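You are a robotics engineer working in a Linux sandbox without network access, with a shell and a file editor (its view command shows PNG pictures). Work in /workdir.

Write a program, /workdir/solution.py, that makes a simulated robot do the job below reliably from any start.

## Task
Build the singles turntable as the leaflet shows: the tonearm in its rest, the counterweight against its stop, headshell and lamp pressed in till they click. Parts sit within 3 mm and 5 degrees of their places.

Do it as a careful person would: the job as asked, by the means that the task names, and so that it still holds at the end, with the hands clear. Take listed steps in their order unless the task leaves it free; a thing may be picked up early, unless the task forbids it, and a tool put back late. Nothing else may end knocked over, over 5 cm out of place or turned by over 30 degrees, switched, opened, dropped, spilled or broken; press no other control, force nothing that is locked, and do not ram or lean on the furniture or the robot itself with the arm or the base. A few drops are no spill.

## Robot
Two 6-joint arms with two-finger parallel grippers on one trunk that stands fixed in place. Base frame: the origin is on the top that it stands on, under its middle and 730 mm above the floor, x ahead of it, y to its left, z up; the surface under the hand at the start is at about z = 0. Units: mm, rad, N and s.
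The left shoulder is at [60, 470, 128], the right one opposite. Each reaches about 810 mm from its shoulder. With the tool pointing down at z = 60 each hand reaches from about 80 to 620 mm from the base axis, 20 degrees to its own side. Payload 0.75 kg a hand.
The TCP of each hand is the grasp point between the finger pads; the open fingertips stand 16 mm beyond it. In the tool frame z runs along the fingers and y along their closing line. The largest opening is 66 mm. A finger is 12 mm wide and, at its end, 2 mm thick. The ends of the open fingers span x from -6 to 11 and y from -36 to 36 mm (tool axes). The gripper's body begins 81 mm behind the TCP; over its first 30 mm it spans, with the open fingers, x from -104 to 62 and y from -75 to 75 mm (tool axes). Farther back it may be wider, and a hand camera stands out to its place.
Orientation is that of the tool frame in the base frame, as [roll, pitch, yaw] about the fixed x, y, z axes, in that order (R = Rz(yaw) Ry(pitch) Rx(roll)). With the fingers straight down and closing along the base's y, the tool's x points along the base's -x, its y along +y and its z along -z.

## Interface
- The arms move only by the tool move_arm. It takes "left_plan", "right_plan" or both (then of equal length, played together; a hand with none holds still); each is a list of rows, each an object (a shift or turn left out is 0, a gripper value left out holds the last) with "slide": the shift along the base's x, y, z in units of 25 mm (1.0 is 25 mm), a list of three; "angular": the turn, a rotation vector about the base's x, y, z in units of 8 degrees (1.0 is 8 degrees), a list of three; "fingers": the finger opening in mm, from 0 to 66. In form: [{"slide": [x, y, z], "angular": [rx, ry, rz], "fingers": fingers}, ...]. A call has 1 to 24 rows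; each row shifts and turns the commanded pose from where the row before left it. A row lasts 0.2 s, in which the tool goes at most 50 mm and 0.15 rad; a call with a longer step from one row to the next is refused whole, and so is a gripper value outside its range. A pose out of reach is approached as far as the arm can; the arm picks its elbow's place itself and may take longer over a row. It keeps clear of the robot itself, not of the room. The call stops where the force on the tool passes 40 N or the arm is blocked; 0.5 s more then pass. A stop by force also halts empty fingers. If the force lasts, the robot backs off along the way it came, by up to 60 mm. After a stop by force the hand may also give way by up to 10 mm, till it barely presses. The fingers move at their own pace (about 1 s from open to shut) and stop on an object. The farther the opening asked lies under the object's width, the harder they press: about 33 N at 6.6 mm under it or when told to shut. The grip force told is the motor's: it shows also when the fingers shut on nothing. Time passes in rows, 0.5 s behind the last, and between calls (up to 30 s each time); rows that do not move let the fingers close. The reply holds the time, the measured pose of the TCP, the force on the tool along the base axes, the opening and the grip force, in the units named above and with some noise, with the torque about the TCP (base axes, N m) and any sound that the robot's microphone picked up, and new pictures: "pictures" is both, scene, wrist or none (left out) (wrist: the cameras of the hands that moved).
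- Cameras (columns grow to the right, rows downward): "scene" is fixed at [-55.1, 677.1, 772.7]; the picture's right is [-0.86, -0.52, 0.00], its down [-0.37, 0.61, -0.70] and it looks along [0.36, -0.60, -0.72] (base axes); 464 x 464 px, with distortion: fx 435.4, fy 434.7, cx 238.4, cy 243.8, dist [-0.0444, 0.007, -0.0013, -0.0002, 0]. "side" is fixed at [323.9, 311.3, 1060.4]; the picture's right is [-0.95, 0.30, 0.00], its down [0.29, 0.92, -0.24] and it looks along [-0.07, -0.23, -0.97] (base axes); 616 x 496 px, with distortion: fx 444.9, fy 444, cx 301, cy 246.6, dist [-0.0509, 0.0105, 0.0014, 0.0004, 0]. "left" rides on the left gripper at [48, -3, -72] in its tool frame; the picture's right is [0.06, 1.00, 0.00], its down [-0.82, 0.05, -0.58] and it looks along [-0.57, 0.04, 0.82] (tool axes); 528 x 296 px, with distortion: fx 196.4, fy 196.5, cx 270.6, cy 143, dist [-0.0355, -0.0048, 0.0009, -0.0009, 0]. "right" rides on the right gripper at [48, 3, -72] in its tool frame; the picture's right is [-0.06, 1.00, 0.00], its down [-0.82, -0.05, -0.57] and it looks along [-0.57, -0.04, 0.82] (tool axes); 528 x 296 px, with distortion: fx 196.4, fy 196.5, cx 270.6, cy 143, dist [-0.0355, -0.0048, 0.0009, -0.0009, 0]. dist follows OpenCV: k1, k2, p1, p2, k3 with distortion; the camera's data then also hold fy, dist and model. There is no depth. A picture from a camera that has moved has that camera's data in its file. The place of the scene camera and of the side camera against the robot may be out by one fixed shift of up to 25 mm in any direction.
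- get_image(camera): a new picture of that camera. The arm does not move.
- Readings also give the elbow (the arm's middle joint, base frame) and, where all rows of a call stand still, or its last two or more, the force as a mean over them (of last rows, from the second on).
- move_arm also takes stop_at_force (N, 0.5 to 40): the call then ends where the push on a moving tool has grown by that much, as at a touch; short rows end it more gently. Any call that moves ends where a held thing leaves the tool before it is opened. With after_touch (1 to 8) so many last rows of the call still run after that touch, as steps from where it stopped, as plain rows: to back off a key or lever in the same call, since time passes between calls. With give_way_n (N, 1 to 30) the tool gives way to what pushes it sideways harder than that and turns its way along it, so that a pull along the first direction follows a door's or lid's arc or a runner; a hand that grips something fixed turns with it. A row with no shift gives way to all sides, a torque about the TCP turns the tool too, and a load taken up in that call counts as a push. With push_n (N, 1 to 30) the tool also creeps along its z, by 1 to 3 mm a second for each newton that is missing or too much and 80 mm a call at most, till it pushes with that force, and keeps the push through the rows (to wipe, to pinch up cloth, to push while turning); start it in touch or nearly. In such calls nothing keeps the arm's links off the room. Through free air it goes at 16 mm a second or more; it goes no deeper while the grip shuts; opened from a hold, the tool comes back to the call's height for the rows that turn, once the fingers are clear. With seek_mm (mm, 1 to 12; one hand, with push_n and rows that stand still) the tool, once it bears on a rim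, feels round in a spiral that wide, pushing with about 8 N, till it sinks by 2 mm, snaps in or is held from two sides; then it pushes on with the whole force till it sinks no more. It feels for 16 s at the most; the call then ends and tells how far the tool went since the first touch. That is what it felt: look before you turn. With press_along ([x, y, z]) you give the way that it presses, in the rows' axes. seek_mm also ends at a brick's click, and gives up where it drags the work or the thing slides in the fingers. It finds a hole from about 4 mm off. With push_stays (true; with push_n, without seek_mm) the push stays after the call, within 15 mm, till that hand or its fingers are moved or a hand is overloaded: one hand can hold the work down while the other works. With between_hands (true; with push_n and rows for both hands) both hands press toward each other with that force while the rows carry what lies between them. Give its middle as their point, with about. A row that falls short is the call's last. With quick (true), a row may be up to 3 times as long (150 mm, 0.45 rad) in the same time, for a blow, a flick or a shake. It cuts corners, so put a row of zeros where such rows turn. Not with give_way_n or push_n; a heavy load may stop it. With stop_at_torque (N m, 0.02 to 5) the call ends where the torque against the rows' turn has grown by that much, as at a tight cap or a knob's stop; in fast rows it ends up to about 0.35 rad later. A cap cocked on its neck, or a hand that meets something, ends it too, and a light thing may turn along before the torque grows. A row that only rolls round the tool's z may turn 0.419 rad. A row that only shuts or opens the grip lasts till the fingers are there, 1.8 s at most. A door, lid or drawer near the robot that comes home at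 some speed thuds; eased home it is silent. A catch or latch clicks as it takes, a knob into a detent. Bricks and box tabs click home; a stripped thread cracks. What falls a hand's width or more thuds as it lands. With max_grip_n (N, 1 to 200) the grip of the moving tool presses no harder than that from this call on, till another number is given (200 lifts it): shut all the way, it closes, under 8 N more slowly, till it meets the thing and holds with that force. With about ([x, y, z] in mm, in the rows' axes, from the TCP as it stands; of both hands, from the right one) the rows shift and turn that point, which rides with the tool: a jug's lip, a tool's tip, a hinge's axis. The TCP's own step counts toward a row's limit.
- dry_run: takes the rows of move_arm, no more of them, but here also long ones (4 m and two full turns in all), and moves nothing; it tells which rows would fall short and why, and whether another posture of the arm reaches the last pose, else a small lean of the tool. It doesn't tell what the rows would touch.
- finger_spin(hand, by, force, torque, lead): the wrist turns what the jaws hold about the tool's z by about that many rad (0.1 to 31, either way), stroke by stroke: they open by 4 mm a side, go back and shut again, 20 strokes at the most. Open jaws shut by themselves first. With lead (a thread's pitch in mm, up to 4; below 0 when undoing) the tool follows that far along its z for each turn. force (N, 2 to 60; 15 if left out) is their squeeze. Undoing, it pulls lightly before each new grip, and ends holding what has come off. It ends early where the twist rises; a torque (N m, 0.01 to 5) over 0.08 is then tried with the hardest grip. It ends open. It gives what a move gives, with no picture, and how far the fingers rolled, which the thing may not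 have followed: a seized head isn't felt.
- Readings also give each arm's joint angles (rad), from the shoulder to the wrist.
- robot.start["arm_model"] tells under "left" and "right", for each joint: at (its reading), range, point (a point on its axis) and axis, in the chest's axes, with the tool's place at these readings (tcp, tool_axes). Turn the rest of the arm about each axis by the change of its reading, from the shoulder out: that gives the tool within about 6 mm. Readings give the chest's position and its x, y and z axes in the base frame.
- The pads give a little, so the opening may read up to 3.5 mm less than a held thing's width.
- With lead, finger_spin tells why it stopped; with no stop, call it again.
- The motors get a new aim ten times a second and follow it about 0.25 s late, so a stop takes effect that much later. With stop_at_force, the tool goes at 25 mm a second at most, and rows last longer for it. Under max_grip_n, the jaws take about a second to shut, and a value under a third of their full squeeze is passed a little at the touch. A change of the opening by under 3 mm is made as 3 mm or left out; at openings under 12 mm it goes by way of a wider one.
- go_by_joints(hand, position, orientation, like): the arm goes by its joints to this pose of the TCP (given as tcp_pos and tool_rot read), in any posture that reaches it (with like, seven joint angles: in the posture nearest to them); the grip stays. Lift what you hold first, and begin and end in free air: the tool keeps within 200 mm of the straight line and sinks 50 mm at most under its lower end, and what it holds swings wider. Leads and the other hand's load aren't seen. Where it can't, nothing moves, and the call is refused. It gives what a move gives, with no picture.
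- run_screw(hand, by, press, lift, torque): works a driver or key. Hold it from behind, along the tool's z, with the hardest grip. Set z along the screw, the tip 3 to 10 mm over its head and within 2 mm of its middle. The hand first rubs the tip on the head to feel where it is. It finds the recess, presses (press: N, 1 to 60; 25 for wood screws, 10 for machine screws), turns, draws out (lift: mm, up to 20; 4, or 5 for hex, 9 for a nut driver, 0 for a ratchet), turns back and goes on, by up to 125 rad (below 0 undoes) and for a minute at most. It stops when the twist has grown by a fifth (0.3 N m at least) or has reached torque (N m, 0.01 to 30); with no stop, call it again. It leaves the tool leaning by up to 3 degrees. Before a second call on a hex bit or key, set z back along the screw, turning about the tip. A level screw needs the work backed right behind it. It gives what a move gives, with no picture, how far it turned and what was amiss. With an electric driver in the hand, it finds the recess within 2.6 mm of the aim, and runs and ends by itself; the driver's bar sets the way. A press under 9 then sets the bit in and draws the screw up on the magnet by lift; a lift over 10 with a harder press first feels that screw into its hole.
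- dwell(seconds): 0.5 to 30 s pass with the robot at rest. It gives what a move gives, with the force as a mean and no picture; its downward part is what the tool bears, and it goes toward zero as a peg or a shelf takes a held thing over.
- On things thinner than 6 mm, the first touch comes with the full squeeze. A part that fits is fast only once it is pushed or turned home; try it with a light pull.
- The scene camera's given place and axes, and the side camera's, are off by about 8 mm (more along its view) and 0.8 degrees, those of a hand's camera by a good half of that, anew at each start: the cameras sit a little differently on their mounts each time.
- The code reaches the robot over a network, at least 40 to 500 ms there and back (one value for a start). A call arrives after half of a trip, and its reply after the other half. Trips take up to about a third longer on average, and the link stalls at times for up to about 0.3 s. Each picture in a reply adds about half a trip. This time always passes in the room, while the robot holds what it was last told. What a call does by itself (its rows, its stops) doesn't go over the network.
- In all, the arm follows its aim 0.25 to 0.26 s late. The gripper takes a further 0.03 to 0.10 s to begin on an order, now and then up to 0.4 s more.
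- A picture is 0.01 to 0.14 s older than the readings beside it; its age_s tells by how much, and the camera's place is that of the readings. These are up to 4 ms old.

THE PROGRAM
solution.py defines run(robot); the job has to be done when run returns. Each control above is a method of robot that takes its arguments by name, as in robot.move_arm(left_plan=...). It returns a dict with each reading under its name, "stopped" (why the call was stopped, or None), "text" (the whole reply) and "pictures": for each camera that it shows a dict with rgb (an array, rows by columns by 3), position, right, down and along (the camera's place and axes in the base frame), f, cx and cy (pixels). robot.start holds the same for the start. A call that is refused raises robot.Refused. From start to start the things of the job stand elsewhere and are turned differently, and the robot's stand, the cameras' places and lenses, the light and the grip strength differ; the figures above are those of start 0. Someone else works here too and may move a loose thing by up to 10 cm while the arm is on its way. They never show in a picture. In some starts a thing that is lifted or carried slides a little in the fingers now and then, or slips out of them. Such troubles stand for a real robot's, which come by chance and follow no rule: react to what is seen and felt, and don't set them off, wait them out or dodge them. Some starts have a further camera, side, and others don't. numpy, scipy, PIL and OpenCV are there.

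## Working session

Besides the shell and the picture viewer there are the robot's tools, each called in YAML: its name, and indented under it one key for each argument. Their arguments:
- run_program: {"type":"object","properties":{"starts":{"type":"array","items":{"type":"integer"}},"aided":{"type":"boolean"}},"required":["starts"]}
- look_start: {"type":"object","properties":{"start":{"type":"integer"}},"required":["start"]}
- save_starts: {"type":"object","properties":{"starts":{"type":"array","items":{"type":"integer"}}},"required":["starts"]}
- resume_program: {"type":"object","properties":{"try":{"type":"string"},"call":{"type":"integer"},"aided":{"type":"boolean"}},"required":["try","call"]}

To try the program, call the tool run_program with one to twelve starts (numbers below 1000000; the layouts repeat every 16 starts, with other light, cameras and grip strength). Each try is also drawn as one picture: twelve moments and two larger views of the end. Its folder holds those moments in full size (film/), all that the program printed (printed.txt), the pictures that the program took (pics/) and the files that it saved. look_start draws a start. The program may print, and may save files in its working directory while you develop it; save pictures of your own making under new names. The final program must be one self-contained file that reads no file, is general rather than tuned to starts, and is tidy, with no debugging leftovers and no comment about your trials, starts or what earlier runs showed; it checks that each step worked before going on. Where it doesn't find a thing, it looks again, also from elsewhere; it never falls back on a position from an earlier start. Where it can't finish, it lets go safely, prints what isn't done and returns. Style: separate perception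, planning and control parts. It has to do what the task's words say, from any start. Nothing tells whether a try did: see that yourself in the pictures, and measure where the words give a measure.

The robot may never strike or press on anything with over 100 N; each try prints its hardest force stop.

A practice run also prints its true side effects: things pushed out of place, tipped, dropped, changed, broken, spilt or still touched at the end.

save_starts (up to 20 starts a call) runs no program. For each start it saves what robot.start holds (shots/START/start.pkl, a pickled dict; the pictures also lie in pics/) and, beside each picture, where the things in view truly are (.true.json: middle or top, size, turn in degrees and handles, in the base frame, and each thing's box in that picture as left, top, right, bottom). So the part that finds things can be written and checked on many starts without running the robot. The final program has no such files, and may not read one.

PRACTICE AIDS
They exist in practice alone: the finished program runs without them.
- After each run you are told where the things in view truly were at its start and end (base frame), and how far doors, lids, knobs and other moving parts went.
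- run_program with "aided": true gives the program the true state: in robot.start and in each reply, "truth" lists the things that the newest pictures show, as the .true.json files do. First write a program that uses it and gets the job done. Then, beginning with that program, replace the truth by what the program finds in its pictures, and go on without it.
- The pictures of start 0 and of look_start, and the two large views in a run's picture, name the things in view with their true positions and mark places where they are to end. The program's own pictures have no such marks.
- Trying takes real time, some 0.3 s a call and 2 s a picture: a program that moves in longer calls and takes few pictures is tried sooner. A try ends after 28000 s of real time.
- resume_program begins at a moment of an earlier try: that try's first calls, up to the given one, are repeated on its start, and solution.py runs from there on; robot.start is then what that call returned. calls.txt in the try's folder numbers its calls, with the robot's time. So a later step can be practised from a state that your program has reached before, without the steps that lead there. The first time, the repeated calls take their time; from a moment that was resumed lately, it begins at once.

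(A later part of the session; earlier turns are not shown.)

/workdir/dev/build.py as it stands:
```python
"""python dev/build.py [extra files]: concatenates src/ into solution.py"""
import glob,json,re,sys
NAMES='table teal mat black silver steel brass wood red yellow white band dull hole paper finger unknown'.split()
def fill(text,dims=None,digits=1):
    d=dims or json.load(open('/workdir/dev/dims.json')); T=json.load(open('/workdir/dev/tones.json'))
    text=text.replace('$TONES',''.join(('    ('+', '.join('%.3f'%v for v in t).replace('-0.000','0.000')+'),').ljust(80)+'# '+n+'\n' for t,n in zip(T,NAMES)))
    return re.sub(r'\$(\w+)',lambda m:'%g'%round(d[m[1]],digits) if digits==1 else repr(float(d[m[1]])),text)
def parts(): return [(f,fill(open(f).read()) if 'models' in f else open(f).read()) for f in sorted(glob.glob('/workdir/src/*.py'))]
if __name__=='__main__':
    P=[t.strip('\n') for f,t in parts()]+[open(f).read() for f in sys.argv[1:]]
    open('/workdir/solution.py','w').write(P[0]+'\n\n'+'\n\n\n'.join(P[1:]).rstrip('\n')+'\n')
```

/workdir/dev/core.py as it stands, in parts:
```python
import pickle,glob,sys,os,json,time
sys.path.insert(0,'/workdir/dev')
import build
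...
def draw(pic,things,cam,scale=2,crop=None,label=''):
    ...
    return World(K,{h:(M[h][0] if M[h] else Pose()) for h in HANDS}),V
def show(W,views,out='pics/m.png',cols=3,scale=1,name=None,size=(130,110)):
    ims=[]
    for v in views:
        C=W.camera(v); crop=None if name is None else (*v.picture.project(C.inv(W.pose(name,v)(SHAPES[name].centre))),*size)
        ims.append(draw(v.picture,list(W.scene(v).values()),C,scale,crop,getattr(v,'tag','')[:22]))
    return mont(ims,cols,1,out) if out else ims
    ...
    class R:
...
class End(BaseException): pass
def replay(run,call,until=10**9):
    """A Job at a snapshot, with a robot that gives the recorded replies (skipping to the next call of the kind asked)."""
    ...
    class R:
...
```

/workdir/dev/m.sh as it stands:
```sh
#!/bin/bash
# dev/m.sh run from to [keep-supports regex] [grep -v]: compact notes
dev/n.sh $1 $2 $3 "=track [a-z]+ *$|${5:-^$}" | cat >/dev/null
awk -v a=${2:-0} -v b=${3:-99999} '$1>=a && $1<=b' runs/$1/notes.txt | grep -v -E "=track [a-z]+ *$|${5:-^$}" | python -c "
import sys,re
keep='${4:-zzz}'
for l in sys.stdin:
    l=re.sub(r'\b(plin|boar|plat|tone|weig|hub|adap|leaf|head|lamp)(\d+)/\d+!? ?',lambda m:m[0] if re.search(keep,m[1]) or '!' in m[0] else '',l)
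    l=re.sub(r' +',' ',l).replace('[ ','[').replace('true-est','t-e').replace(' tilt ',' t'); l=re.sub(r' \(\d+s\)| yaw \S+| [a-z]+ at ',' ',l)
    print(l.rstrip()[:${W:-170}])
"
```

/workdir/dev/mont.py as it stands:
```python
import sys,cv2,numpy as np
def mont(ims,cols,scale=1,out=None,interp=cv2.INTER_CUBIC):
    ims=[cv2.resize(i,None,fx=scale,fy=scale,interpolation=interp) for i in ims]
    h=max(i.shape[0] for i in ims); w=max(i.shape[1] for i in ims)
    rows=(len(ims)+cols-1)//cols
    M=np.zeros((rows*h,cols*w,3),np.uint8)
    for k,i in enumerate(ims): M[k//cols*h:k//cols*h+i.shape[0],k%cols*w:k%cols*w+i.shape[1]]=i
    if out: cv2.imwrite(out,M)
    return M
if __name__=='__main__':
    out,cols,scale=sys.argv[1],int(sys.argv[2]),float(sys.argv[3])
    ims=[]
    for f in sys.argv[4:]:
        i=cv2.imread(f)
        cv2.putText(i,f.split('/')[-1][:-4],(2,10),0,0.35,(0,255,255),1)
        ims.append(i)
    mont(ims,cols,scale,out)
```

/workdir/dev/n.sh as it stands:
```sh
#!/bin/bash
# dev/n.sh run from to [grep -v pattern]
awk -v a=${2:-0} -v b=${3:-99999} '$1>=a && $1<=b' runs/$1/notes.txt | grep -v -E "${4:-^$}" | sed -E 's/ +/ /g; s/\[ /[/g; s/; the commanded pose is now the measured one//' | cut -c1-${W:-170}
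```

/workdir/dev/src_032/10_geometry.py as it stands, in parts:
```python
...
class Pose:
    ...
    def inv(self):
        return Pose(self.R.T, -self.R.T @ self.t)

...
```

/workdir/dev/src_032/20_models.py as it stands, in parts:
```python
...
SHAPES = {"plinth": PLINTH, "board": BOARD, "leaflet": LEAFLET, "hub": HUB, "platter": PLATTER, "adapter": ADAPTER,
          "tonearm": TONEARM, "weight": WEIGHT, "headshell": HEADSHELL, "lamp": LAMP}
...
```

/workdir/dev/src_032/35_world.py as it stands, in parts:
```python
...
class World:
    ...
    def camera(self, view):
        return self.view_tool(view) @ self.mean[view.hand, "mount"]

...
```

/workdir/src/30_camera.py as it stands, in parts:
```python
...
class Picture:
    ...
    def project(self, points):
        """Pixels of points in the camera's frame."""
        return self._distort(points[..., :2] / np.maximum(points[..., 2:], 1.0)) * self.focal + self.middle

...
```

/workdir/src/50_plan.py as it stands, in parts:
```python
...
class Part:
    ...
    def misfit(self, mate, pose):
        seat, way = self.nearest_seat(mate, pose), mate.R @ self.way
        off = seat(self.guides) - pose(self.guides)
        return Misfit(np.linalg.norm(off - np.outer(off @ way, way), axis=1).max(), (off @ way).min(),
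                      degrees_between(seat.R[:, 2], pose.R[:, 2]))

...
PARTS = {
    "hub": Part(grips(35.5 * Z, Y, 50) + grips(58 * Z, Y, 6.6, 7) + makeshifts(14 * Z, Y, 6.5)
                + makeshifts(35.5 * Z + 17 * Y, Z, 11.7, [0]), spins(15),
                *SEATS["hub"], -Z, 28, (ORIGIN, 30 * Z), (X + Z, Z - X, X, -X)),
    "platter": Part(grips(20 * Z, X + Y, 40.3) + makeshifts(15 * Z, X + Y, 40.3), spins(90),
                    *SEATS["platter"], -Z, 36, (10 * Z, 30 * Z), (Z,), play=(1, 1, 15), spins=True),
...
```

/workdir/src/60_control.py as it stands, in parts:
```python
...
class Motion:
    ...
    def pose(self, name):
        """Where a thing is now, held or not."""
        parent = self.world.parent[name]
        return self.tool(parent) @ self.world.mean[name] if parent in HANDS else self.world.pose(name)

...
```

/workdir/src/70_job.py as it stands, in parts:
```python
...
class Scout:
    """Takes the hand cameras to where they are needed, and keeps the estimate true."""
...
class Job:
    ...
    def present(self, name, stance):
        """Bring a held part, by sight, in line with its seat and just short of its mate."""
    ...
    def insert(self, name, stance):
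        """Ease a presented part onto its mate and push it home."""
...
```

run_program:
  starts: [184,185,186,187,188,189,190,191,192,193,194,195]
  aided: true

```text
start 184: the program ran to its end; ended at 737 s after 277 calls; force stops 0; side effects: none; picture: runs/035_start184/film.png
truly, at the start (base frame, mm): spoked platter middle [348.0, 411.0, 12.0], turned -10.0 degrees; spindle hub middle [168.0, -198.0, 39.0], turned -64.0 degrees; tonearm middle [410.0, -333.0, 45.0], turned -92.0 degrees; centre adapter middle [170.0, -12.0, 8.0], turned 4.0 degrees; counterweight middle [465.0, -266.0, 32.0], turned -92.0 degrees; headshell middle [323.0, -260.0, 35.0], turned -92.0 degrees; stylus lamp middle [361.0, -207.0, 24.0], turned -69.0 degrees; parts board middle [395.0, -258.0, 31.0], turned -92.0 degrees; turntable plinth middle [325.0, 50.0, 54.0], turned -90.0 degrees; turntable leaflet middle [655.0, -49.0, 133.0], turned -86.0 degrees
truly, at the end (base frame, mm): spoked platter middle [330.0, 90.0, 66.0], turned -46.0 degrees; spindle hub middle [330.0, 90.0, 61.0], turned 86.0 degrees; tonearm middle [357.0, -55.0, 91.0], turned -90.0 degrees; centre adapter middle [330.0, 90.0, 86.0], turned -42.0 degrees; counterweight middle [426.0, -55.0, 101.0], turned -90.0 degrees; headshell middle [253.0, -54.0, 97.0], turned -90.0 degrees; stylus lamp middle [228.0, 15.0, 71.0], turned -163.0 degrees; parts board middle [395.0, -258.0, 31.0], turned -92.0 degrees
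The turntable is built.

start 185: the program ran to its end; ended at 783 s after 313 calls; force stops 0; side effects: none; picture: runs/035_start185/film.png
truly, at the start (base frame, mm): spoked platter middle [238.0, 302.0, 12.0], turned 58.0 degrees; spindle hub middle [402.0, -424.0, 39.0], turned -104.0 degrees; tonearm middle [278.0, -386.0, 45.0], turned -106.0 degrees; centre adapter middle [418.0, -308.0, 17.0], turned -22.0 degrees; counterweight middle [347.0, -334.0, 32.0], turned -106.0 degrees; headshell middle [211.0, -295.0, 35.0], turned -106.0 degrees; stylus lamp middle [311.0, -168.0, 7.0], turned -47.0 degrees; turntable plinth middle [275.0, 0.0, 54.0], turned -90.0 degrees; parts board middle [281.0, -309.0, 31.0], turned -106.0 degrees; turntable leaflet middle [585.0, 59.0, 133.0], turned -92.0 degrees
truly, at the end (base frame, mm): spoked platter middle [281.0, 40.0, 66.0], turned 33.0 degrees; spindle hub middle [280.0, 40.0, 61.0], turned -43.0 degrees; tonearm middle [307.0, -105.0, 91.0], turned -90.0 degrees; centre adapter middle [280.0, 40.0, 86.0], turned 56.0 degrees; counterweight middle [376.0, -105.0, 101.0], turned -90.0 degrees; headshell middle [203.0, -105.0, 97.0], turned -90.0 degrees; stylus lamp middle [178.0, -35.0, 71.0], turned 43.0 degrees; parts board middle [281.0, -309.0, 31.0], turned -106.0 degrees
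Trouble: the platter has slipped out of the fingers.
The turntable is built.

start 186: the program ran to its end; ended at 1125 s after 423 calls; force stops 0; side effects: none; picture: runs/035_start186/film.png
truly, at the start (base frame, mm): spoked platter middle [330.0, 375.0, 12.0], turned 8.0 degrees; spindle hub middle [364.0, -175.0, 36.0], turned -68.0 degrees; tonearm middle [266.0, -314.0, 45.0], turned -90.0 degrees; centre adapter middle [69.0, -117.0, 8.0], turned -46.0 degrees; counterweight middle [319.0, -245.0, 32.0], turned -90.0 degrees; headshell middle [177.0, -245.0, 35.0], turned -90.0 degrees; stylus lamp middle [214.0, -169.0, 23.0], turned -11.0 degrees; turntable plinth middle [225.0, 100.0, 54.0], turned -90.0 degrees; turntable leaflet middle [557.0, 129.0, 133.0], turned -87.0 degrees; parts board middle [249.0, -239.0, 31.0], turned -90.0 degrees
truly, at the end (base frame, mm): spoked platter middle [230.0, 141.0, 66.0], turned -60.0 degrees; spindle hub middle [230.0, 140.0, 61.0], turned -162.0 degrees; tonearm middle [257.0, -5.0, 91.0], turned -90.0 degrees; centre adapter middle [230.0, 141.0, 86.0], turned -136.0 degrees; counterweight middle [326.0, -5.0, 101.0], turned -90.0 degrees; headshell middle [153.0, -4.0, 97.0], turned -90.0 degrees; stylus lamp middle [128.0, 65.0, 71.0], turned 166.0 degrees; parts board middle [249.0, -239.0, 31.0], turned -90.0 degrees; turntable plinth middle [225.0, 100.0, 54.0], turned -90.0 degrees
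Trouble: the lamp has not gone onto its seat.
Trouble: the lamp has not gone onto its seat.
Trouble: the lamp has not gone onto its seat.
The turntable is built.

start 187: the program ran to its end; ended at 687 s after 296 calls; force stops 0; side effects: none; picture: runs/035_start187/film.png
truly, at the start (base frame, mm): spoked platter middle [290.0, 367.0, 12.0], turned 145.0 degrees; spindle hub middle [59.0, -223.0, 39.0], turned 5.0 degrees; tonearm middle [286.0, -391.0, 45.0], turned -81.0 degrees; centre adapter middle [394.0, -120.0, 8.0], turned 165.0 degrees; counterweight middle [328.0, -314.0, 32.0], turned -81.0 degrees; headshell middle [188.0, -335.0, 35.0], turned -81.0 degrees; stylus lamp middle [274.0, -193.0, 7.0], turned 98.0 degrees; parts board middle [258.0, -319.0, 31.0], turned -81.0 degrees; turntable leaflet middle [555.0, -81.0, 133.0], turned -92.0 degrees; turntable plinth middle [225.0, 0.0, 54.0], turned -90.0 degrees
truly, at the end (base frame, mm): spoked platter middle [230.0, 41.0, 66.0], turned 120.0 degrees; spindle hub middle [230.0, 40.0, 61.0], turned -147.0 degrees; tonearm middle [257.0, -105.0, 91.0], turned -90.0 degrees; centre adapter middle [229.0, 40.0, 86.0], turned 150.0 degrees; counterweight middle [326.0, -105.0, 101.0], turned -90.0 degrees; headshell middle [153.0, -106.0, 97.0], turned -90.0 degrees; stylus lamp middle [128.0, -35.0, 71.0], turned -49.0 degrees; parts board middle [258.0, -319.0, 31.0], turned -81.0 degrees
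The turntable is built.

start 188: the program ran to its end; ended at 814 s after 361 calls; force stops 0; side effects: none; picture: runs/035_start188/film.png
truly, at the start (base frame, mm): spoked platter middle [355.0, 379.0, 12.0], turned -16.0 degrees; spindle hub middle [403.0, -351.0, 39.0], turned 94.0 degrees; tonearm middle [386.0, -263.0, 45.0], turned -85.0 degrees; centre adapter middle [207.0, -106.0, 8.0], turned -177.0 degrees; counterweight middle [433.0, -190.0, 32.0], turned -85.0 degrees; headshell middle [291.0, -201.0, 35.0], turned -85.0 degrees; stylus lamp middle [330.0, -124.0, 23.0], turned -34.0 degrees; turntable plinth middle [325.0, 100.0, 54.0], turned -90.0 degrees; parts board middle [362.0, -190.0, 31.0], turned -85.0 degrees; turntable leaflet middle [609.0, 170.0, 133.0], turned -93.0 degrees
truly, at the end (base frame, mm): spoked platter middle [329.0, 141.0, 66.0], turned -60.0 degrees; spindle hub middle [330.0, 140.0, 61.0], turned -131.0 degrees; tonearm middle [357.0, -5.0, 91.0], turned -90.0 degrees; centre adapter middle [330.0, 140.0, 86.0], turned 147.0 degrees; counterweight middle [426.0, -5.0, 101.0], turned -90.0 degrees; headshell middle [253.0, -4.0, 97.0], turned -90.0 degrees; stylus lamp middle [228.0, 65.0, 71.0], turned -35.0 degrees; parts board middle [362.0, -190.0, 31.0], turned -85.0 degrees; turntable plinth middle [325.0, 100.0, 54.0], turned -90.0 degrees
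Trouble: the weight has stuck on its way.
The turntable is built.

start 189: the program ran to its end; ended at 957 s after 380 calls; force stops 0; side effects: none; picture: runs/035_start189/film.png
truly, at the start (base frame, mm): spoked platter middle [223.0, 260.0, 12.0], turned -115.0 degrees; spindle hub middle [336.0, -559.0, 39.0], turned 90.0 degrees; tonearm middle [343.0, -480.0, 45.0], turned -90.0 degrees; centre adapter middle [173.0, -313.0, 8.0], turned 59.0 degrees; counterweight middle [395.0, -411.0, 32.0], turned -90.0 degrees; headshell middle [254.0, -410.0, 35.0], turned -90.0 degrees; stylus lamp middle [308.0, -396.0, 24.0], turned -31.0 degrees; parts board middle [325.0, -405.0, 31.0], turned -90.0 degrees; turntable plinth middle [325.0, -100.0, 54.0], turned -90.0 degrees
truly, at the end (base frame, mm): spoked platter middle [329.0, -60.0, 66.0], turned -150.0 degrees; spindle hub middle [330.0, -60.0, 61.0], turned 164.0 degrees; tonearm middle [357.0, -205.0, 91.0], turned -90.0 degrees; centre adapter middle [329.0, -60.0, 86.0], turned 74.0 degrees; counterweight middle [425.0, -205.0, 101.0], turned -90.0 degrees; headshell middle [253.0, -206.0, 97.0], turned -90.0 degrees; stylus lamp middle [228.0, -135.0, 71.0], turned 130.0 degrees; parts board middle [325.0, -405.0, 31.0], turned -90.0 degrees; turntable plinth middle [325.0, -100.0, 54.0], turned -90.0 degrees
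The turntable is built.

start 190: the program ran to its end; ended at 874 s after 354 calls; force stops 0; side effects: none; picture: runs/035_start190/film.png
truly, at the start (base frame, mm): spoked platter middle [339.0, 394.0, 12.0], turned -47.0 degrees; spindle hub middle [510.0, -81.0, 25.0], turned 108.0 degrees; tonearm middle [428.0, -276.0, 45.0], turned -70.0 degrees; centre adapter middle [401.0, -343.0, 8.0], turned 102.0 degrees; counterweight middle [454.0, -193.0, 32.0], turned -70.0 degrees; headshell middle [321.0, -240.0, 35.0], turned -70.0 degrees; stylus lamp middle [358.0, -125.0, 24.0], turned -46.0 degrees; turntable plinth middle [325.0, 100.0, 54.0], turned -90.0 degrees; parts board middle [387.0, -211.0, 31.0], turned -70.0 degrees; turntable leaflet middle [670.0, 113.0, 133.0], turned -89.0 degrees
truly, at the end (base frame, mm): spoked platter middle [330.0, 140.0, 66.0], turned -44.0 degrees; spindle hub middle [330.0, 140.0, 61.0], turned -127.0 degrees; tonearm middle [357.0, -5.0, 91.0], turned -90.0 degrees; centre adapter middle [330.0, 140.0, 86.0], turned 29.0 degrees; counterweight middle [426.0, -5.0, 101.0], turned 90.0 degrees; headshell middle [253.0, -6.0, 97.0], turned -90.0 degrees; stylus lamp middle [228.0, 65.0, 71.0], turned 133.0 degrees; parts board middle [387.0, -211.0, 31.0], turned -70.0 degrees; turntable plinth middle [325.0, 100.0, 54.0], turned -90.0 degrees
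The turntable is built.

start 191: the program ran to its end; ended at 768 s after 310 calls; force stops 0; side effects: none; picture: runs/035_start191/film.png
truly, at the start (base frame, mm): spoked platter middle [283.0, 293.0, 12.0], turned 163.0 degrees; spindle hub middle [328.0, -243.0, 41.0], turned -152.0 degrees; tonearm middle [364.0, -416.0, 45.0], turned -77.0 degrees; centre adapter middle [440.0, -224.0, 16.0], turned -149.0 degrees; counterweight middle [400.0, -337.0, 32.0], turned -77.0 degrees; headshell middle [261.0, -368.0, 35.0], turned -77.0 degrees; stylus lamp middle [216.0, -240.0, 7.0], turned -49.0 degrees; turntable plinth middle [275.0, 0.0, 54.0], turned -90.0 degrees; parts board middle [330.0, -347.0, 31.0], turned -77.0 degrees; turntable leaflet middle [570.0, 80.0, 133.0], turned -82.0 degrees
truly, at the end (base frame, mm): spoked platter middle [280.0, 40.0, 66.0], turned 120.0 degrees; spindle hub middle [280.0, 40.0, 61.0], turned 78.0 degrees; tonearm middle [307.0, -105.0, 91.0], turned -90.0 degrees; centre adapter middle [280.0, 40.0, 86.0], turned -105.0 degrees; counterweight middle [376.0, -105.0, 101.0], turned -90.0 degrees; headshell middle [203.0, -104.0, 97.0], turned -90.0 degrees; stylus lamp middle [178.0, -35.0, 71.0], turned 72.0 degrees; parts board middle [330.0, -347.0, 31.0], turned -77.0 degrees
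The turntable is built.

start 192: the program ran to its end; ended at 806 s after 325 calls; force stops 0; side effects: none; picture: runs/035_start192/film.png
truly, at the start (base frame, mm): spoked platter middle [340.0, 432.0, 12.0], turned 85.0 degrees; spindle hub middle [498.0, -244.0, 39.0], turned -92.0 degrees; tonearm middle [376.0, -308.0, 45.0], turned -78.0 degrees; centre adapter middle [159.0, -10.0, 8.0], turned 97.0 degrees; counterweight middle [413.0, -229.0, 32.0], turned -78.0 degrees; headshell middle [274.0, -259.0, 35.0], turned -78.0 degrees; stylus lamp middle [320.0, -232.0, 24.0], turned 74.0 degrees; turntable plinth middle [325.0, 100.0, 54.0], turned -90.0 degrees; parts board middle [343.0, -238.0, 31.0], turned -78.0 degrees; turntable leaflet middle [599.0, 159.0, 133.0], turned -96.0 degrees
truly, at the end (base frame, mm): spoked platter middle [330.0, 139.0, 66.0], turned 45.0 degrees; spindle hub middle [330.0, 140.0, 61.0], turned -39.0 degrees; tonearm middle [357.0, -5.0, 91.0], turned -90.0 degrees; centre adapter middle [330.0, 140.0, 86.0], turned 68.0 degrees; counterweight middle [426.0, -5.0, 101.0], turned 90.0 degrees; headshell middle [253.0, -4.0, 97.0], turned -90.0 degrees; stylus lamp middle [228.0, 65.0, 71.0], turned -59.0 degrees; parts board middle [343.0, -239.0, 31.0], turned -78.0 degrees; turntable plinth middle [325.0, 100.0, 54.0], turned -90.0 degrees
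Trouble: the platter is no longer where it was.
The turntable is built.

start 193: the program ran to its end; ended at 816 s after 324 calls; force stops 0; side effects: none; picture: runs/035_start193/film.png
truly, at the start (base frame, mm): spoked platter middle [294.0, 387.0, 12.0], turned -83.0 degrees; spindle hub middle [89.0, -98.0, 39.0], turned 179.0 degrees; tonearm middle [243.0, -280.0, 45.0], turned -90.0 degrees; centre adapter middle [237.0, -346.0, 8.0], turned -163.0 degrees; counterweight middle [295.0, -211.0, 32.0], turned -90.0 degrees; headshell middle [154.0, -210.0, 35.0], turned -90.0 degrees; stylus lamp middle [206.0, -124.0, 24.0], turned -90.0 degrees; turntable plinth middle [225.0, 100.0, 54.0], turned -90.0 degrees; turntable leaflet middle [537.0, 23.0, 133.0], turned -83.0 degrees; parts board middle [225.0, -205.0, 31.0], turned -90.0 degrees
truly, at the end (base frame, mm): spoked platter middle [230.0, 141.0, 66.0], turned -150.0 degrees; spindle hub middle [230.0, 140.0, 61.0], turned 72.0 degrees; tonearm middle [258.0, -5.0, 91.0], turned -90.0 degrees; centre adapter middle [230.0, 140.0, 86.0], turned 154.0 degrees; counterweight middle [326.0, -5.0, 101.0], turned -90.0 degrees; headshell middle [153.0, -6.0, 97.0], turned -90.0 degrees; stylus lamp middle [128.0, 65.0, 71.0], turned -64.0 degrees; parts board middle [225.0, -205.0, 31.0], turned -90.0 degrees; turntable plinth middle [225.0, 100.0, 54.0], turned -90.0 degrees
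The turntable is built.

start 194: the program ran to its end; ended at 909 s after 337 calls; force stops 0; side effects: none; picture: runs/035_start194/film.png
truly, at the start (base frame, mm): spoked platter middle [155.0, 270.0, 12.0], turned -92.0 degrees; spindle hub middle [442.0, -92.0, 39.0], turned 60.0 degrees; tonearm middle [324.0, -465.0, 45.0], turned -84.0 degrees; centre adapter middle [319.0, -230.0, 8.0], turned -167.0 degrees; counterweight middle [369.0, -391.0, 32.0], turned -84.0 degrees; headshell middle [228.0, -405.0, 35.0], turned -84.0 degrees; stylus lamp middle [268.0, -314.0, 23.0], turned -73.0 degrees; parts board middle [299.0, -393.0, 31.0], turned -84.0 degrees; turntable plinth middle [275.0, -50.0, 54.0], turned -90.0 degrees
truly, at the end (base frame, mm): spoked platter middle [280.0, -9.0, 66.0], turned -120.0 degrees; spindle hub middle [280.0, -10.0, 61.0], turned 46.0 degrees; tonearm middle [307.0, -155.0, 91.0], turned -90.0 degrees; centre adapter middle [280.0, -9.0, 86.0], turned 73.0 degrees; counterweight middle [376.0, -155.0, 101.0], turned -90.0 degrees; headshell middle [203.0, -156.0, 97.0], turned -90.0 degrees; stylus lamp middle [178.0, -85.0, 71.0], turned -176.0 degrees; parts board middle [299.0, -393.0, 31.0], turned -84.0 degrees
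The turntable is built.

start 195: the program ran to its end; ended at 642 s after 290 calls; force stops 0; side effects: none; picture: runs/035_start195/film.png
truly, at the start (base frame, mm): spoked platter middle [247.0, 395.0, 12.0], turned -104.0 degrees; spindle hub middle [495.0, 38.0, 39.0], turned -77.0 degrees; tonearm middle [333.0, -307.0, 45.0], turned -86.0 degrees; centre adapter middle [482.0, -122.0, 8.0], turned -91.0 degrees; counterweight middle [381.0, -234.0, 32.0], turned -86.0 degrees; headshell middle [240.0, -243.0, 35.0], turned -86.0 degrees; stylus lamp middle [270.0, -79.0, 8.0], turned -171.0 degrees; turntable plinth middle [325.0, 100.0, 54.0], turned -90.0 degrees; parts board middle [311.0, -233.0, 31.0], turned -86.0 degrees; turntable leaflet middle [664.0, 54.0, 133.0], turned -92.0 degrees
truly, at the end (base frame, mm): spoked platter middle [330.0, 141.0, 66.0], turned -135.0 degrees; spindle hub middle [330.0, 140.0, 61.0], turned -93.0 degrees; tonearm middle [358.0, -5.0, 91.0], turned -90.0 degrees; centre adapter middle [330.0, 141.0, 86.0], turned -59.0 degrees; counterweight middle [426.0, -5.0, 101.0], turned 90.0 degrees; headshell middle [254.0, -4.0, 97.0], turned -90.0 degrees; stylus lamp middle [228.0, 65.0, 71.0], turned -61.0 degrees; parts board middle [311.0, -233.0, 31.0], turned -86.0 degrees; turntable plinth middle [325.0, 100.0, 54.0], turned -90.0 degrees
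The turntable is built.
```

```bash
cd /workdir; export OMP_NUM_THREADS=1 OPENBLAS_NUM_THREADS=1; W=190 dev/m.sh 035_start186 225 400 lamp "plinth" | grep -v "=look [a-z]* *$" | sed -n '/take lamp/,$p' | grep -v -E "home_in|^ *[0-9]+ (grasp|take|present|insert|fit|locate|look_across|release) " | head -75
```

```text
 238 =choose_grip lamp <left w14 d13 lean40 op23 c7.0> 178s
 244 =look left lamp76/72
 246 =look left lamp79/92
 249 =grasp lamp [-17.3 0. 30.3] gap 13.8
 251 =look left lamp76/96 | held [-16.4 0.1 28.5] ax [43.7 -0. -37.1] gap 13.8 | [217. -171.2 70. ] t89.8 t-e [-6. 1.2 -2. ] t90
 251 =take lamp [217. -171.2 70. ] t89.8 t-e [-6. 1.2 -2. ] t90
 251 =make_ready lamp <left w14 d13 lean50 op32 c6.6>
 254 =look left lamp54/103 | held [-17.3 0. 29.3] ax [44.3 0. -36.3] gap 13.8 | [132.6 66.2 95.5] t1.5 t-e [-4.6 0.8 -3.5] t2
 257 =look right lamp65/69
 259 =look_across lamp [132.2 67. 90.5] t3.8 t-e [-4.2 1. -1.5] t2
 261 =look left lamp54/95 | held [-18.8 -0.2 30. ] ax [45.4 0.3 -35. ] gap 13.8 | [132.6 64.3 89.5] t0.7 t-e [-4.6 0.7 -1.5] t1
 263 =present lamp aside 0.2 short 12.3 t0.2
 265 =press left 4N aside 0.6 short 8.7 t0.4 gap 13.8 6s
 266 =look left lamp60/102 | held [-19.2 -0.1 29.3] ax [46.4 0.1 -33.6] gap 13.8 | [133.1 63.8 80.6] t1.6 t-e [-4.1 1.2 -0.6] t0
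 273 =press left 4N aside 1.6 short 0.9 t1.4 gap 13.8 7s
 274 =look left lamp63/107 | held [-21.2 0.2 25.8] ax [49.2 -0.5 -29.4] gap 13.8 | [130.8 65.7 73.3] t6.6 t-e [-2.8 -0.7 -1.3] t0
 274 UNABLE insert lamp : the lamp has not gone onto its seat
 275 =withdraw lamp aside 4.5 short 24.9 t6.3
 280 =look right lamp64/12
 283 =make_ready lamp <left w14 d13 lean59 op32 c10.6>
 288 =look left lamp45/110 | held [-21.7 0.5 25. ] ax [49.9 -0.9 -28.2] gap 13.8 | [131.4 63.5 99. ] t1.8 t-e [-2.4 -0.5 -1. ] t7
 291 =look right lamp63/76
 293 =look_across lamp [132. 64.4 95.9] t1.6 t-e [-3. -0.4 -1.9] t6
 295 =track board [254.4 -239.7 -0.2]
 295 =look left lamp49/108 | held [-19.8 0.6 27.6] ax [47.5 -1.1 -32.1] gap 13.8 | [132.6 62.1 89.5] t3.6 t-e [-3.6 0.9 -1.5] t7
 297 =look left lamp55/104 | held [-19.2 0.4 28.6] ax [46.7 -0.8 -33.2] gap 13.8 | [133. 62.3 91.4] t1.3 t-e [-4. 0.7 -1.4] t4  6s
 298 =present lamp aside 0.4 short 12.3 t0.1
 300 =press left 4N aside 0.7 short 11.0 t0.3 gap 13.8
 301 =look left lamp55/104 | held [-19. 0.3 28.1] ax [46.8 -0.6 -33. ] gap 13.8 | [133.3 63.2 82.9] t0.2 t-e [-4.3 0.8 -1.9] t2
 305 =press left 4N aside 1.4 short 1.8 t0.4 gap 13.8 5s
 306 =look left lamp59/106 | held [-21.1 0.4 24.8] ax [49.7 -0.7 -28.6] gap 13.8 | [130.1 64.8 73.7] t5.0 t-e [-3.1 0.2 -1.7] t2
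 306 UNABLE insert lamp : the lamp has not gone onto its seat
 307 =withdraw lamp aside 4.7 short 24.8 t4.9 6s
 312 =look right lamp69/12
 315 =make_ready lamp <left w14 d13 lean60 op32 c11.2>
 320 =look left lamp50/110 | held [-20. 0.3 25.6] ax [48.4 -0.7 -30.6] gap 13.8 | [134.7 63.3 101.5] t2.3 t-e [-3.7 -0.3 -2.5] t6
 323 =look right lamp63/73
 325 =look_across lamp [136.6 62.4 97.1] t4.6 t-e [-4.6 2.6 -1.1] t6
 327 =look left lamp60/104 | held [-18.9 -0.1 28. ] ax [46.8 0.2 -33.1] gap 13.8 | [132.2 63.5 92.7] t0.8 t-e [-4.2 0.5 -1.7] t2
 329 =present lamp aside 0.6 short 12.8 t0.1
 331 =press left 4N aside 0.9 short 11.6 t0.3 gap 13.8
 332 =look left lamp62/104 | held [-19.4 0. 27.7] ax [47.5 -0.2 -32. ] gap 13.8 | [133.7 62.7 82.9] t1.1 t-e [-4.7 1.3 -1.9] t1
 336 =press left 4N aside 1.1 short 1.8 t0.8 gap 13.8
 337 =look left lamp59/109 | held [-22.1 0.1 24.1] ax [51. -0.3 -26.1] gap 13.8 | [131.1 64.7 73.2] t7.7 t-e [-3.1 0.3 -1.2] t1
 337 UNABLE insert lamp : the lamp has not gone onto its seat
 338 =withdraw lamp aside 5.4 short 24.0 t7.6
 338 put_down lamp
 342 =press left 4N aside 274.7 short -59.6 t90.2 gap 13.8
 344 =put_down lamp [401.2 0.5 8.6] t90.2 t-e [-0.2 1.5 -0.6] t90
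 355 =sight lamp [m77 s0.65/144 o1.0] [m54 s0.59/136 o0.8] [m43 s0.50/156 o0.6]
 355 =locate lamp [406. -2. 6.8] t91.1 t-e [-5. 4. 1.2] t90
 355 =sits lamp False aside 279.3 short -61.3 t91.1 [406. -2. 6.8] t91.1 t-e [-5. 4. 1.2] t90
 355 =choose_grip lamp <left w14 d13 lean30 op32 c5.7> 19s
 358 =look left lamp56/77
 360 =look left lamp57/103
 362 =grasp lamp [-15.7 0. 22.9] gap 13.8
 364 =look left lamp72/121 | held [-14.3 0. 20.4] ax [49.3 -0. -29.1] gap 13.8 | [405.7 0.8 53.2] t89.2 t-e [-7.7 0.2 -1.2] t90
 364 =take lamp [405.7 0.8 53.2] t89.2 t-e [-7.7 0.2 -1.2] t90
 364 =make_ready lamp <left w14 d13 lean59 op32 c12.2>
 367 =look left lamp72/122 | held [-15. 0.2 20.8] ax [50. -0.3 -27.9] gap 13.8 | [131. 60.8 99.6] t1.6 t-e [-4. 1.2 -2.6] t1
 370 =look right lamp67/71
 372 =look_across lamp [132. 61.6 95.1] t3.3 t-e [-5. 1.4 -1.1] t2
 374 =look left lamp71/120 | held [-15.5 -0.1 20.8] ax [50.4 0. -27.2] gap 13.8 | [132.3 63.7 92.3] t0.4 t-e [-4.3 1.3 -2.3] t2
 375 =present lamp aside 0.4 short 12.5 t0.1
 377 =press left 4N aside 1.3 short 11.4 t0.8 gap 13.8
 378 =look left lamp72/124 | held [-15.5 0.1 20.2] ax [51.1 -0.2 -26. ] gap 13.8 | [134.5 62.5 83.4] t0.8 t-e [-4.5 1.5 -2.4] t0
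 381 =press left 4N aside 0.9 short 2.2 t0.5 gap 13.8
 382 =look left lamp72/122 | held [-15.9 -0. 19.4] ax [51.6 -0.1 -24.9] gap 13.8 | [132.2 63.8 74.2] t1.6 t-e [-4.2 1.2 -2.2] t0
 383 =push left 6N off [0.2 -0.6 -0. ] [-0.1 -0.3 -0. ] F[1.2, 2.2, 4.8] aside 2.2 short 2.4 t2.3
 384 =push left 9N off [0.3 -0.7 -0. ] [-0.1 -0.2 -0.1] F[-1.1, -1.1, 7.0] aside 2.2 short 2.4 t2.4
 385 =push left 12N off [0.3 -0.6 -0. ] [-0. 0. -0.1] F[0.6, -4.7, 9.1] aside 2.4 short 2.4 t2.6
 386 =insert lamp aside 2.3 short 2.5 t2.5
 389 =sight board [m138 s0.45/20 o2.8] [m136 s0.44/20 o2.9] [m136 s0.41/20 o2.7]
 389 =look left boar30/21! lamp72/70
 389 =release lamp aside 0.2 short 1.4 t0.3
```

```bash
cd /workdir && export OMP_NUM_THREADS=1 OPENBLAS_NUM_THREADS=1; ls runs/035_start186/*.pkl | xargs -n1 basename | tr '\n' ' '; cat > dev/w8.py <<'E'
# dev/w8.py run snap name calls.. : replay present+insert from a snapshot and show fits
import sys; sys.path.insert(0,'/workdir/dev')
from core import *
run,snap,name=sys.argv[1],int(sys.argv[2]),sys.argv[3]; calls=list(map(int,sys.argv[4:]))
J,extra=replay(run,snap,max(calls)); ims=[]
look=Scout.look
def g(s,hand,without=()):
    r=look(s,hand,without); v=s.world.views[-1]
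    print(J.R.i,hand,r[name],J.misfit(name),s.world.mean[name].t,s.world.mean[name].R[:,2]*57.3)
    if J.R.i in calls:
        C=s.world.camera(v); c=v.picture.project(C.inv(s.world.pose(name,v)(SHAPES[name].centre)))
        ims.append(draw(v.picture,[],C,4,(*c,110,110),str(J.R.i)) if 0 else cv2.resize(cv2.getRectSubPix(v.picture.smooth[:,:,::-1].astype(np.uint8),(110,110),tuple(map(float,c))),None,fx=4,fy=4,interpolation=cv2.INTER_CUBIC))
        ims.extend(show(s.world,[v],None,scale=4,name=name,size=(110,110)))
    return r
Scout.look=g
try: J.present(*extra[1]); (J.glide if PARTS[name].glides else J.insert)(*extra[1])
except (End,Unable) as e: print(repr(e))
mont(ims[::2]+ims[1::2],len(ims)//2,1,'pics/m.png')
E
python dev/w8.py 035_start186 251 lamp 254 266 274
```

```text
rec.pkl snap108.pkl snap124.pkl snap139.pkl snap154.pkl snap169.pkl snap203.pkl snap216.pkl snap233.pkl snap24.pkl snap251.pkl snap275.pkl snap283.pkl snap307.pkl snap315.pkl snap344.pkl snap364.pkl snap37.pkl snap58.pkl snap74.pkl snap90.pkl 254 left Support(share=np.float64(0.5442619396774578), count=np.float64(102.92999999999999)) Misfit(aside=np.float64(3.5153886263450045), short=np.float64(23.865620129017646), tilt=1.555834153123907) [-17.34   0.    29.29] [ 44.3    0.01 -36.35]
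257 right Support(share=np.float64(0.6501065773738853), count=np.float64(69.30000000000001)) Misfit(aside=np.float64(4.902847597951574), short=np.float64(19.274938782075107), tilt=3.6230184197414075) [-18.32  -0.29  29.98] [ 45.27   0.66 -35.13]
261 left Support(share=np.float64(0.5366034105149939), count=np.float64(94.84)) Misfit(aside=np.float64(1.1439149517466198), short=np.float64(17.75654989160887), tilt=0.6254994163135589) [-18.77  -0.24  30.03] [ 45.39   0.33 -34.97]
266 left Support(share=np.float64(0.6047024980974515), count=np.float64(102.43999999999998)) Misfit(aside=np.float64(0.7409591115001641), short=np.float64(8.869618786023166), tilt=1.4898582229062443) [-19.17  -0.13  29.32] [ 46.42   0.12 -33.59]
274 left Support(share=np.float64(0.6308604148109963), count=np.float64(106.94999999999999)) Misfit(aside=np.float64(5.373478691584074), short=np.float64(1.579214825438809), tilt=6.535668859906319) [-21.21   0.23  25.78] [ 49.18  -0.55 -29.4 ]
Unable('the lamp has not gone onto its seat')
```

View /workdir/pics/m.png

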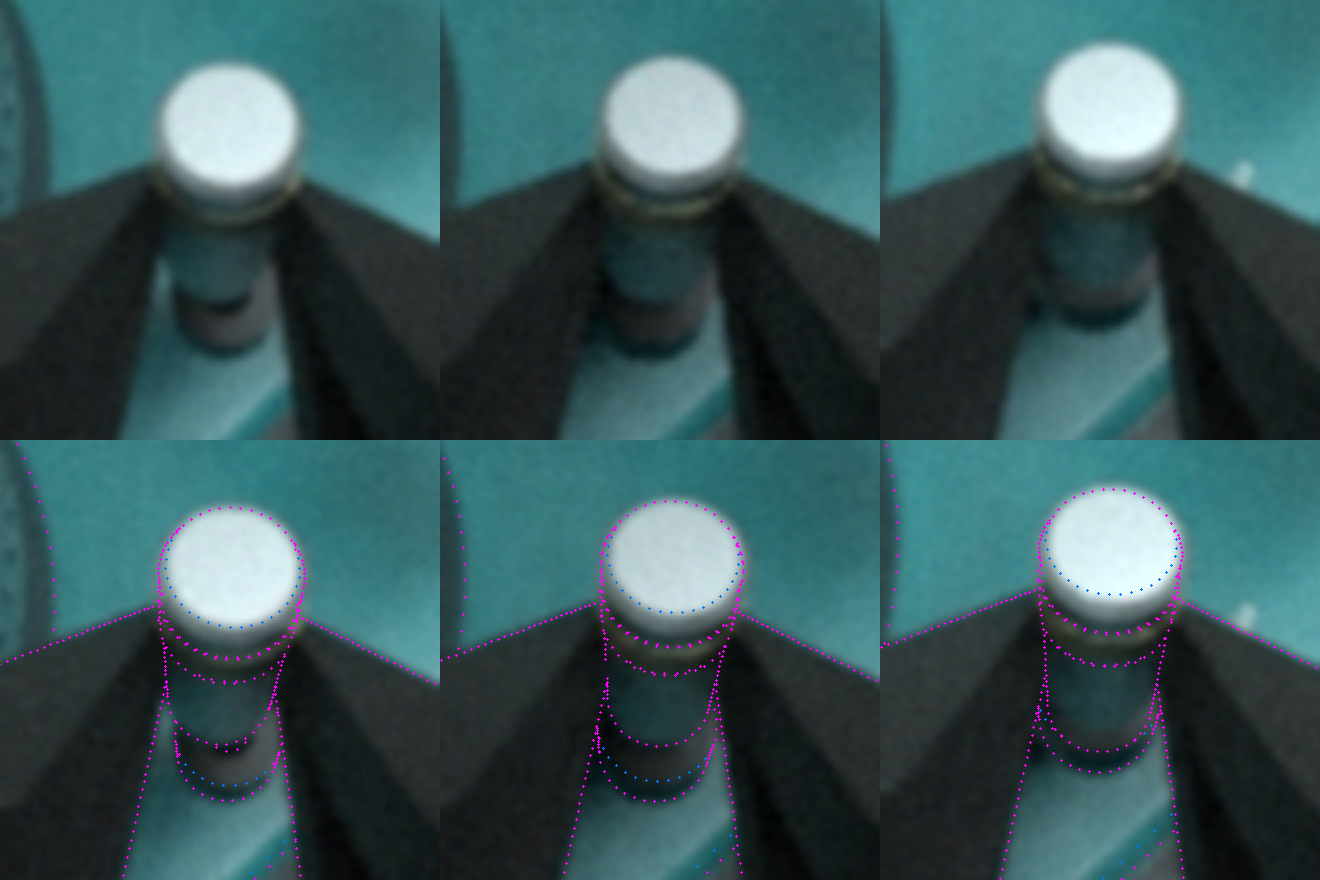

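```bash
cd /workdir && export OMP_NUM_THREADS=1 OPENBLAS_NUM_THREADS=1; W=200 dev/m.sh 035_start188 150 300 "weig|tone" "plinth" | sed -n '/present weight/,/fit headshell/p' | grep -v -E "home_in|^ *[0-9]+ (grasp|take|present|insert|fit|locate|look_across|release) " | head -45; grep -n '"sr"\|"bearr"\|"rm"\|"rp"\|"sh"' dev/dims.json; python -c "
import json; d=json.load(open('dev/dims.json')); print({k:d[k] for k in ('sr','sh','bearr','bearh','rm','rp','rtop','rb','vr','pinr','pinh','vh')})"
```

```text
 192 =look right tone69/49 weig70/99 | held [1.5 -0. 8.7] ax [-56. -0.3 12.1] gap 31.4 | [465.5 -2.1 100.1] t89.7 t-e [3.5 -2.9 -1.1] t92
 194 =look right tone77/73 weig71/87 | held [1.7 -0. 8.6] ax [-56. -0.5 12.1] gap 31.4 | [459.3 -4.1 99.3] t89.4 t-e [3.7 -2.9 -1.3] t92
 198 =present weight aside 0.4 short 31.3 t0.1
 198 glide weight
 200 =press right 4N aside 0.8 short 17.4 t0.3 gap 31.2
 201 =advance right aside 1.3 short 17.1 t1.4 F[13.6, 11.4, -4.4]
 202 =look right tone79/85 weig69/82 | held [1.7 -0. 8.6] ax [-56. -0.6 12.1] gap 31.4 | [438.3 -3.8 103.2] t88.0 t-e [3.7 -2.2 -1.2] t95
 203 =advance right aside 0.7 short 13.1 t0.6 F[13.3, 13.3, -0.9]
 204 =look right tone80/87 weig70/83 | held [1.6 -0. 8.7] ax [-56. -0.5 12.2] gap 31.4 | [434.1 -3. 103. ] t89.0 t-e [2.9 -3. -1. ] t93
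 205 =advance right aside 0.8 short 11.4 t0.7 F[15.6, 13.9, -1.3]
 206 =look right tone80/87 weig70/79 | held [1.6 -0. 8.7] ax [-55.9 -0.6 12.7] gap 31.4 | [432.5 -3.3 103. ] t89.3 t-e [3.5 -2.7 -1. ] t93
 206 UNABLE glide weight : the weight has stuck on its way
 207 =withdraw weight aside 1.9 short 43.1 t0.3
 207 review tonearm
 212 =look left tone69/113
 212 =sits tonearm True aside 0.3 short -0.7 t1.0 [353.1 -2.1 91.3] t1.0 t-e [3.9 -2.9 -0.3] t90
 212 =review tonearm True
 214 =look left tone79/69
 217 =look left tone77/53
 217 =make_ready weight <right w31.5 d8 lean20 op50 c1.2>
 222 =look right tone73/49 weig69/98 | held [1.4 -0.1 8.7] ax [-56. -0.6 12.3] gap 31.4 | [468.2 -1.5 97.6] t90.2 t-e [2.8 -2.5 -0.6] t92
 225 =look left tone56/94 weig73/25
 227 =look_across weight [466.5 -2.1 93.4] t89.8 t-e [3.5 -1.9 -0.4] t92
 229 =look right tone76/73 weig68/89 | held [1.8 -0. 8.3] ax [-56. -0.4 12.1] gap 31.4 | [461.6 -2.1 97.7] t90.6 t-e [2.4 -1.9 -0.7] t92
 233 =present weight aside 0.7 short 30.4 t0.2
 233 glide weight
 235 =press right 4N aside 1.1 short 0.5 t0.3 gap 31.4
 236 =advance right aside 1.4 short 0.5 t0.6 F[9.3, 7.5, -4.3]
 237 =look right tone72/104 weig70/67 | held [1.7 -0.1 8.6] ax [-56. -0.5 12. ] gap 31.4 | [422.8 -3.4 103.2] t89.3 t-e [3.2 -1.6 -0.2] t93
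 237 =glide weight aside 0.4 short 1.2 t0.7
 240 =look right tone72/57 weig65/42
 240 =release weight aside 0.2 short 0.4 t0.1
 240 =sits weight True aside 0.2 short 0.4 t0.1 [423.2 -2.9 101.5] t91.4 t-e [3.8 -2.1 -1.5] t88
1:{"ph": 45.83072641486533, "pz0": 10.0061199628758, "px": 116.17912573308725, "py": 148.63577460433783, "bx": 5.297442565892992, "by": 40.43372022146584, "matr": 90.92233782559737, "bearr": 11.600333476917285, "bearh": 4.3764497074120925, "bearo": 4.052965279287485, "sx": -96.79112249426781, "sy": -34.55016950801114, "sr": 9.168341227176136, "sh": 12.061985845914787, "vx": 70.71320891502138, "vy": -104.77353071942714, "flr": 20.43825885495827, "flh": 6.306651562993941, "vr": 14.585874926516771, "vh": 26.028022794866448, "pinr": 4.782750175490105, "pinh": 46.93454952034723, "rx": -21.62179725112554, "ry": -104.80176857567999, "rr": 3.5692407614598505, "rh": 47.12890908728978, "rw": 7.62994058275381, "rt": 3.7064489798479876, "rb": 51.214721016840485, "rm": 6.902869680686963, "rp": 1.1357164743833454, "rtop": 60.91891548617663, "bh": 16, "bX": 120, "bY": 110, "h1x": 70.58304324242678, "h1y": 65.46101891241521, "h1r": 11.83676807193746, "h1h": 48.33350196219769, "h1o": 4.222108688879096, "h2x": -4.708036583652756, "h2y": 65.37975896831585, "h2r": 11.898108302770869, "h2h": 30.327217877506744, "h2o": 3.2137959564594203, "tx": 55.19669620392073, "ty": -76.55451738609699, "tr": 13.543764607422863, "th": 25.388978543707907, "fx": -43, "kx": -78.06925638114602, "ky": -5.051374988170461, "kX": 18.794517730746566, "kY": 11.71556710120415, "kh": 23.5067880741934, "Lx0": -91.68155803169985, "Lx1": 50.720176654870855, "Lh": 265, "Lw": 209.81984133448668, "hubr": 24.970061736757412, "hub0": 29.575573217185823, "hub1": 41.268856108132155, "spr": 3.308235138328041,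 "shr": 3.2342564630706305, "hubL": 77.2192662767755, "Pb0": 10.2, "Pbh": 25.329470356413083, "Pbr": 20.14466788254557, "Po": 3.3179616226745696, "Psw": 5.85, "Psz0": 16.0, "Psz1": 24.0, "Pm0": 24.329604592431505, "Pr": 84.94952445614159, "Pi": 73.08314355206939, "Ph": 24.848049797813584, "Pmr": 85.09602313798526, "Pmi": 73.01972019094316, "ar": 18.6, "ah": 15.0, "ah1": 11.0, "ar0": 18.5, "ar1": 11, "ah2": 13.4, "ar2": 4.0, "ao": 3.55, "ao0": 4.1, "Hr": 12.902926189710579, "Hh": 37.687607927891335, "tz": 29.43208291792674, "tubr": 4.195374836617082, "fr0": -125.48263510249775, "fr1": -108.8567460712186, "frr": 7.740968408838975, "st1": 19.651637261708352, "str": 7.661955828441461, "stubr": 4.808889942797481, "stub1": 48.75838617319612, "cwr": 15.752939410497268, "cwh": 10.30636560355507, "cwo": 4.994479938346115, "hs0": -48.36863074123748, "hs1": -10.69843320475427, "hsw": 9.35269554062927, "hsz0": 1.509739084175692, "hsz1": 4.327383051177332, "hb0": -44.29747049022539, "hb1": -12.732487500310631, "hbw": 8.1395623240052, "hbz": -14.60633168922059, "cl0": -11.885085992100857, "cl1": -4.747429599148017, "clr": 6.564060851693276, "plr": 3.493844166300659, "pl1": 5.681039135781497, "lr": 7.1, "l0": 12, "l1": 35, "l2": 41.5, "lL": 47, "lpr": 2.3, "lbr": 7.3, "lcr": 6.4, "Wx0": -98.75544452780521, "Wx1": 97.10565670331464, "Wx2": 6.339245094703492, "Wh": 184.28844948246677, "Wy": 209.06825623450672, "hubT": 74.73005704861086, "sptip": 1.8, "l3": 45.5}
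{'sr': 9.168341227176136, 'sh': 12.061985845914787, 'bearr': 11.600333476917285, 'bearh': 4.3764497074120925, 'rm': 6.902869680686963, 'rp': 1.1357164743833454, 'rtop': 60.91891548617663, 'rb': 51.214721016840485, 'vr': 14.585874926516771, 'pinr': 4.782750175490105, 'pinh': 46.93454952034723, 'vh': 26.028022794866448}
```

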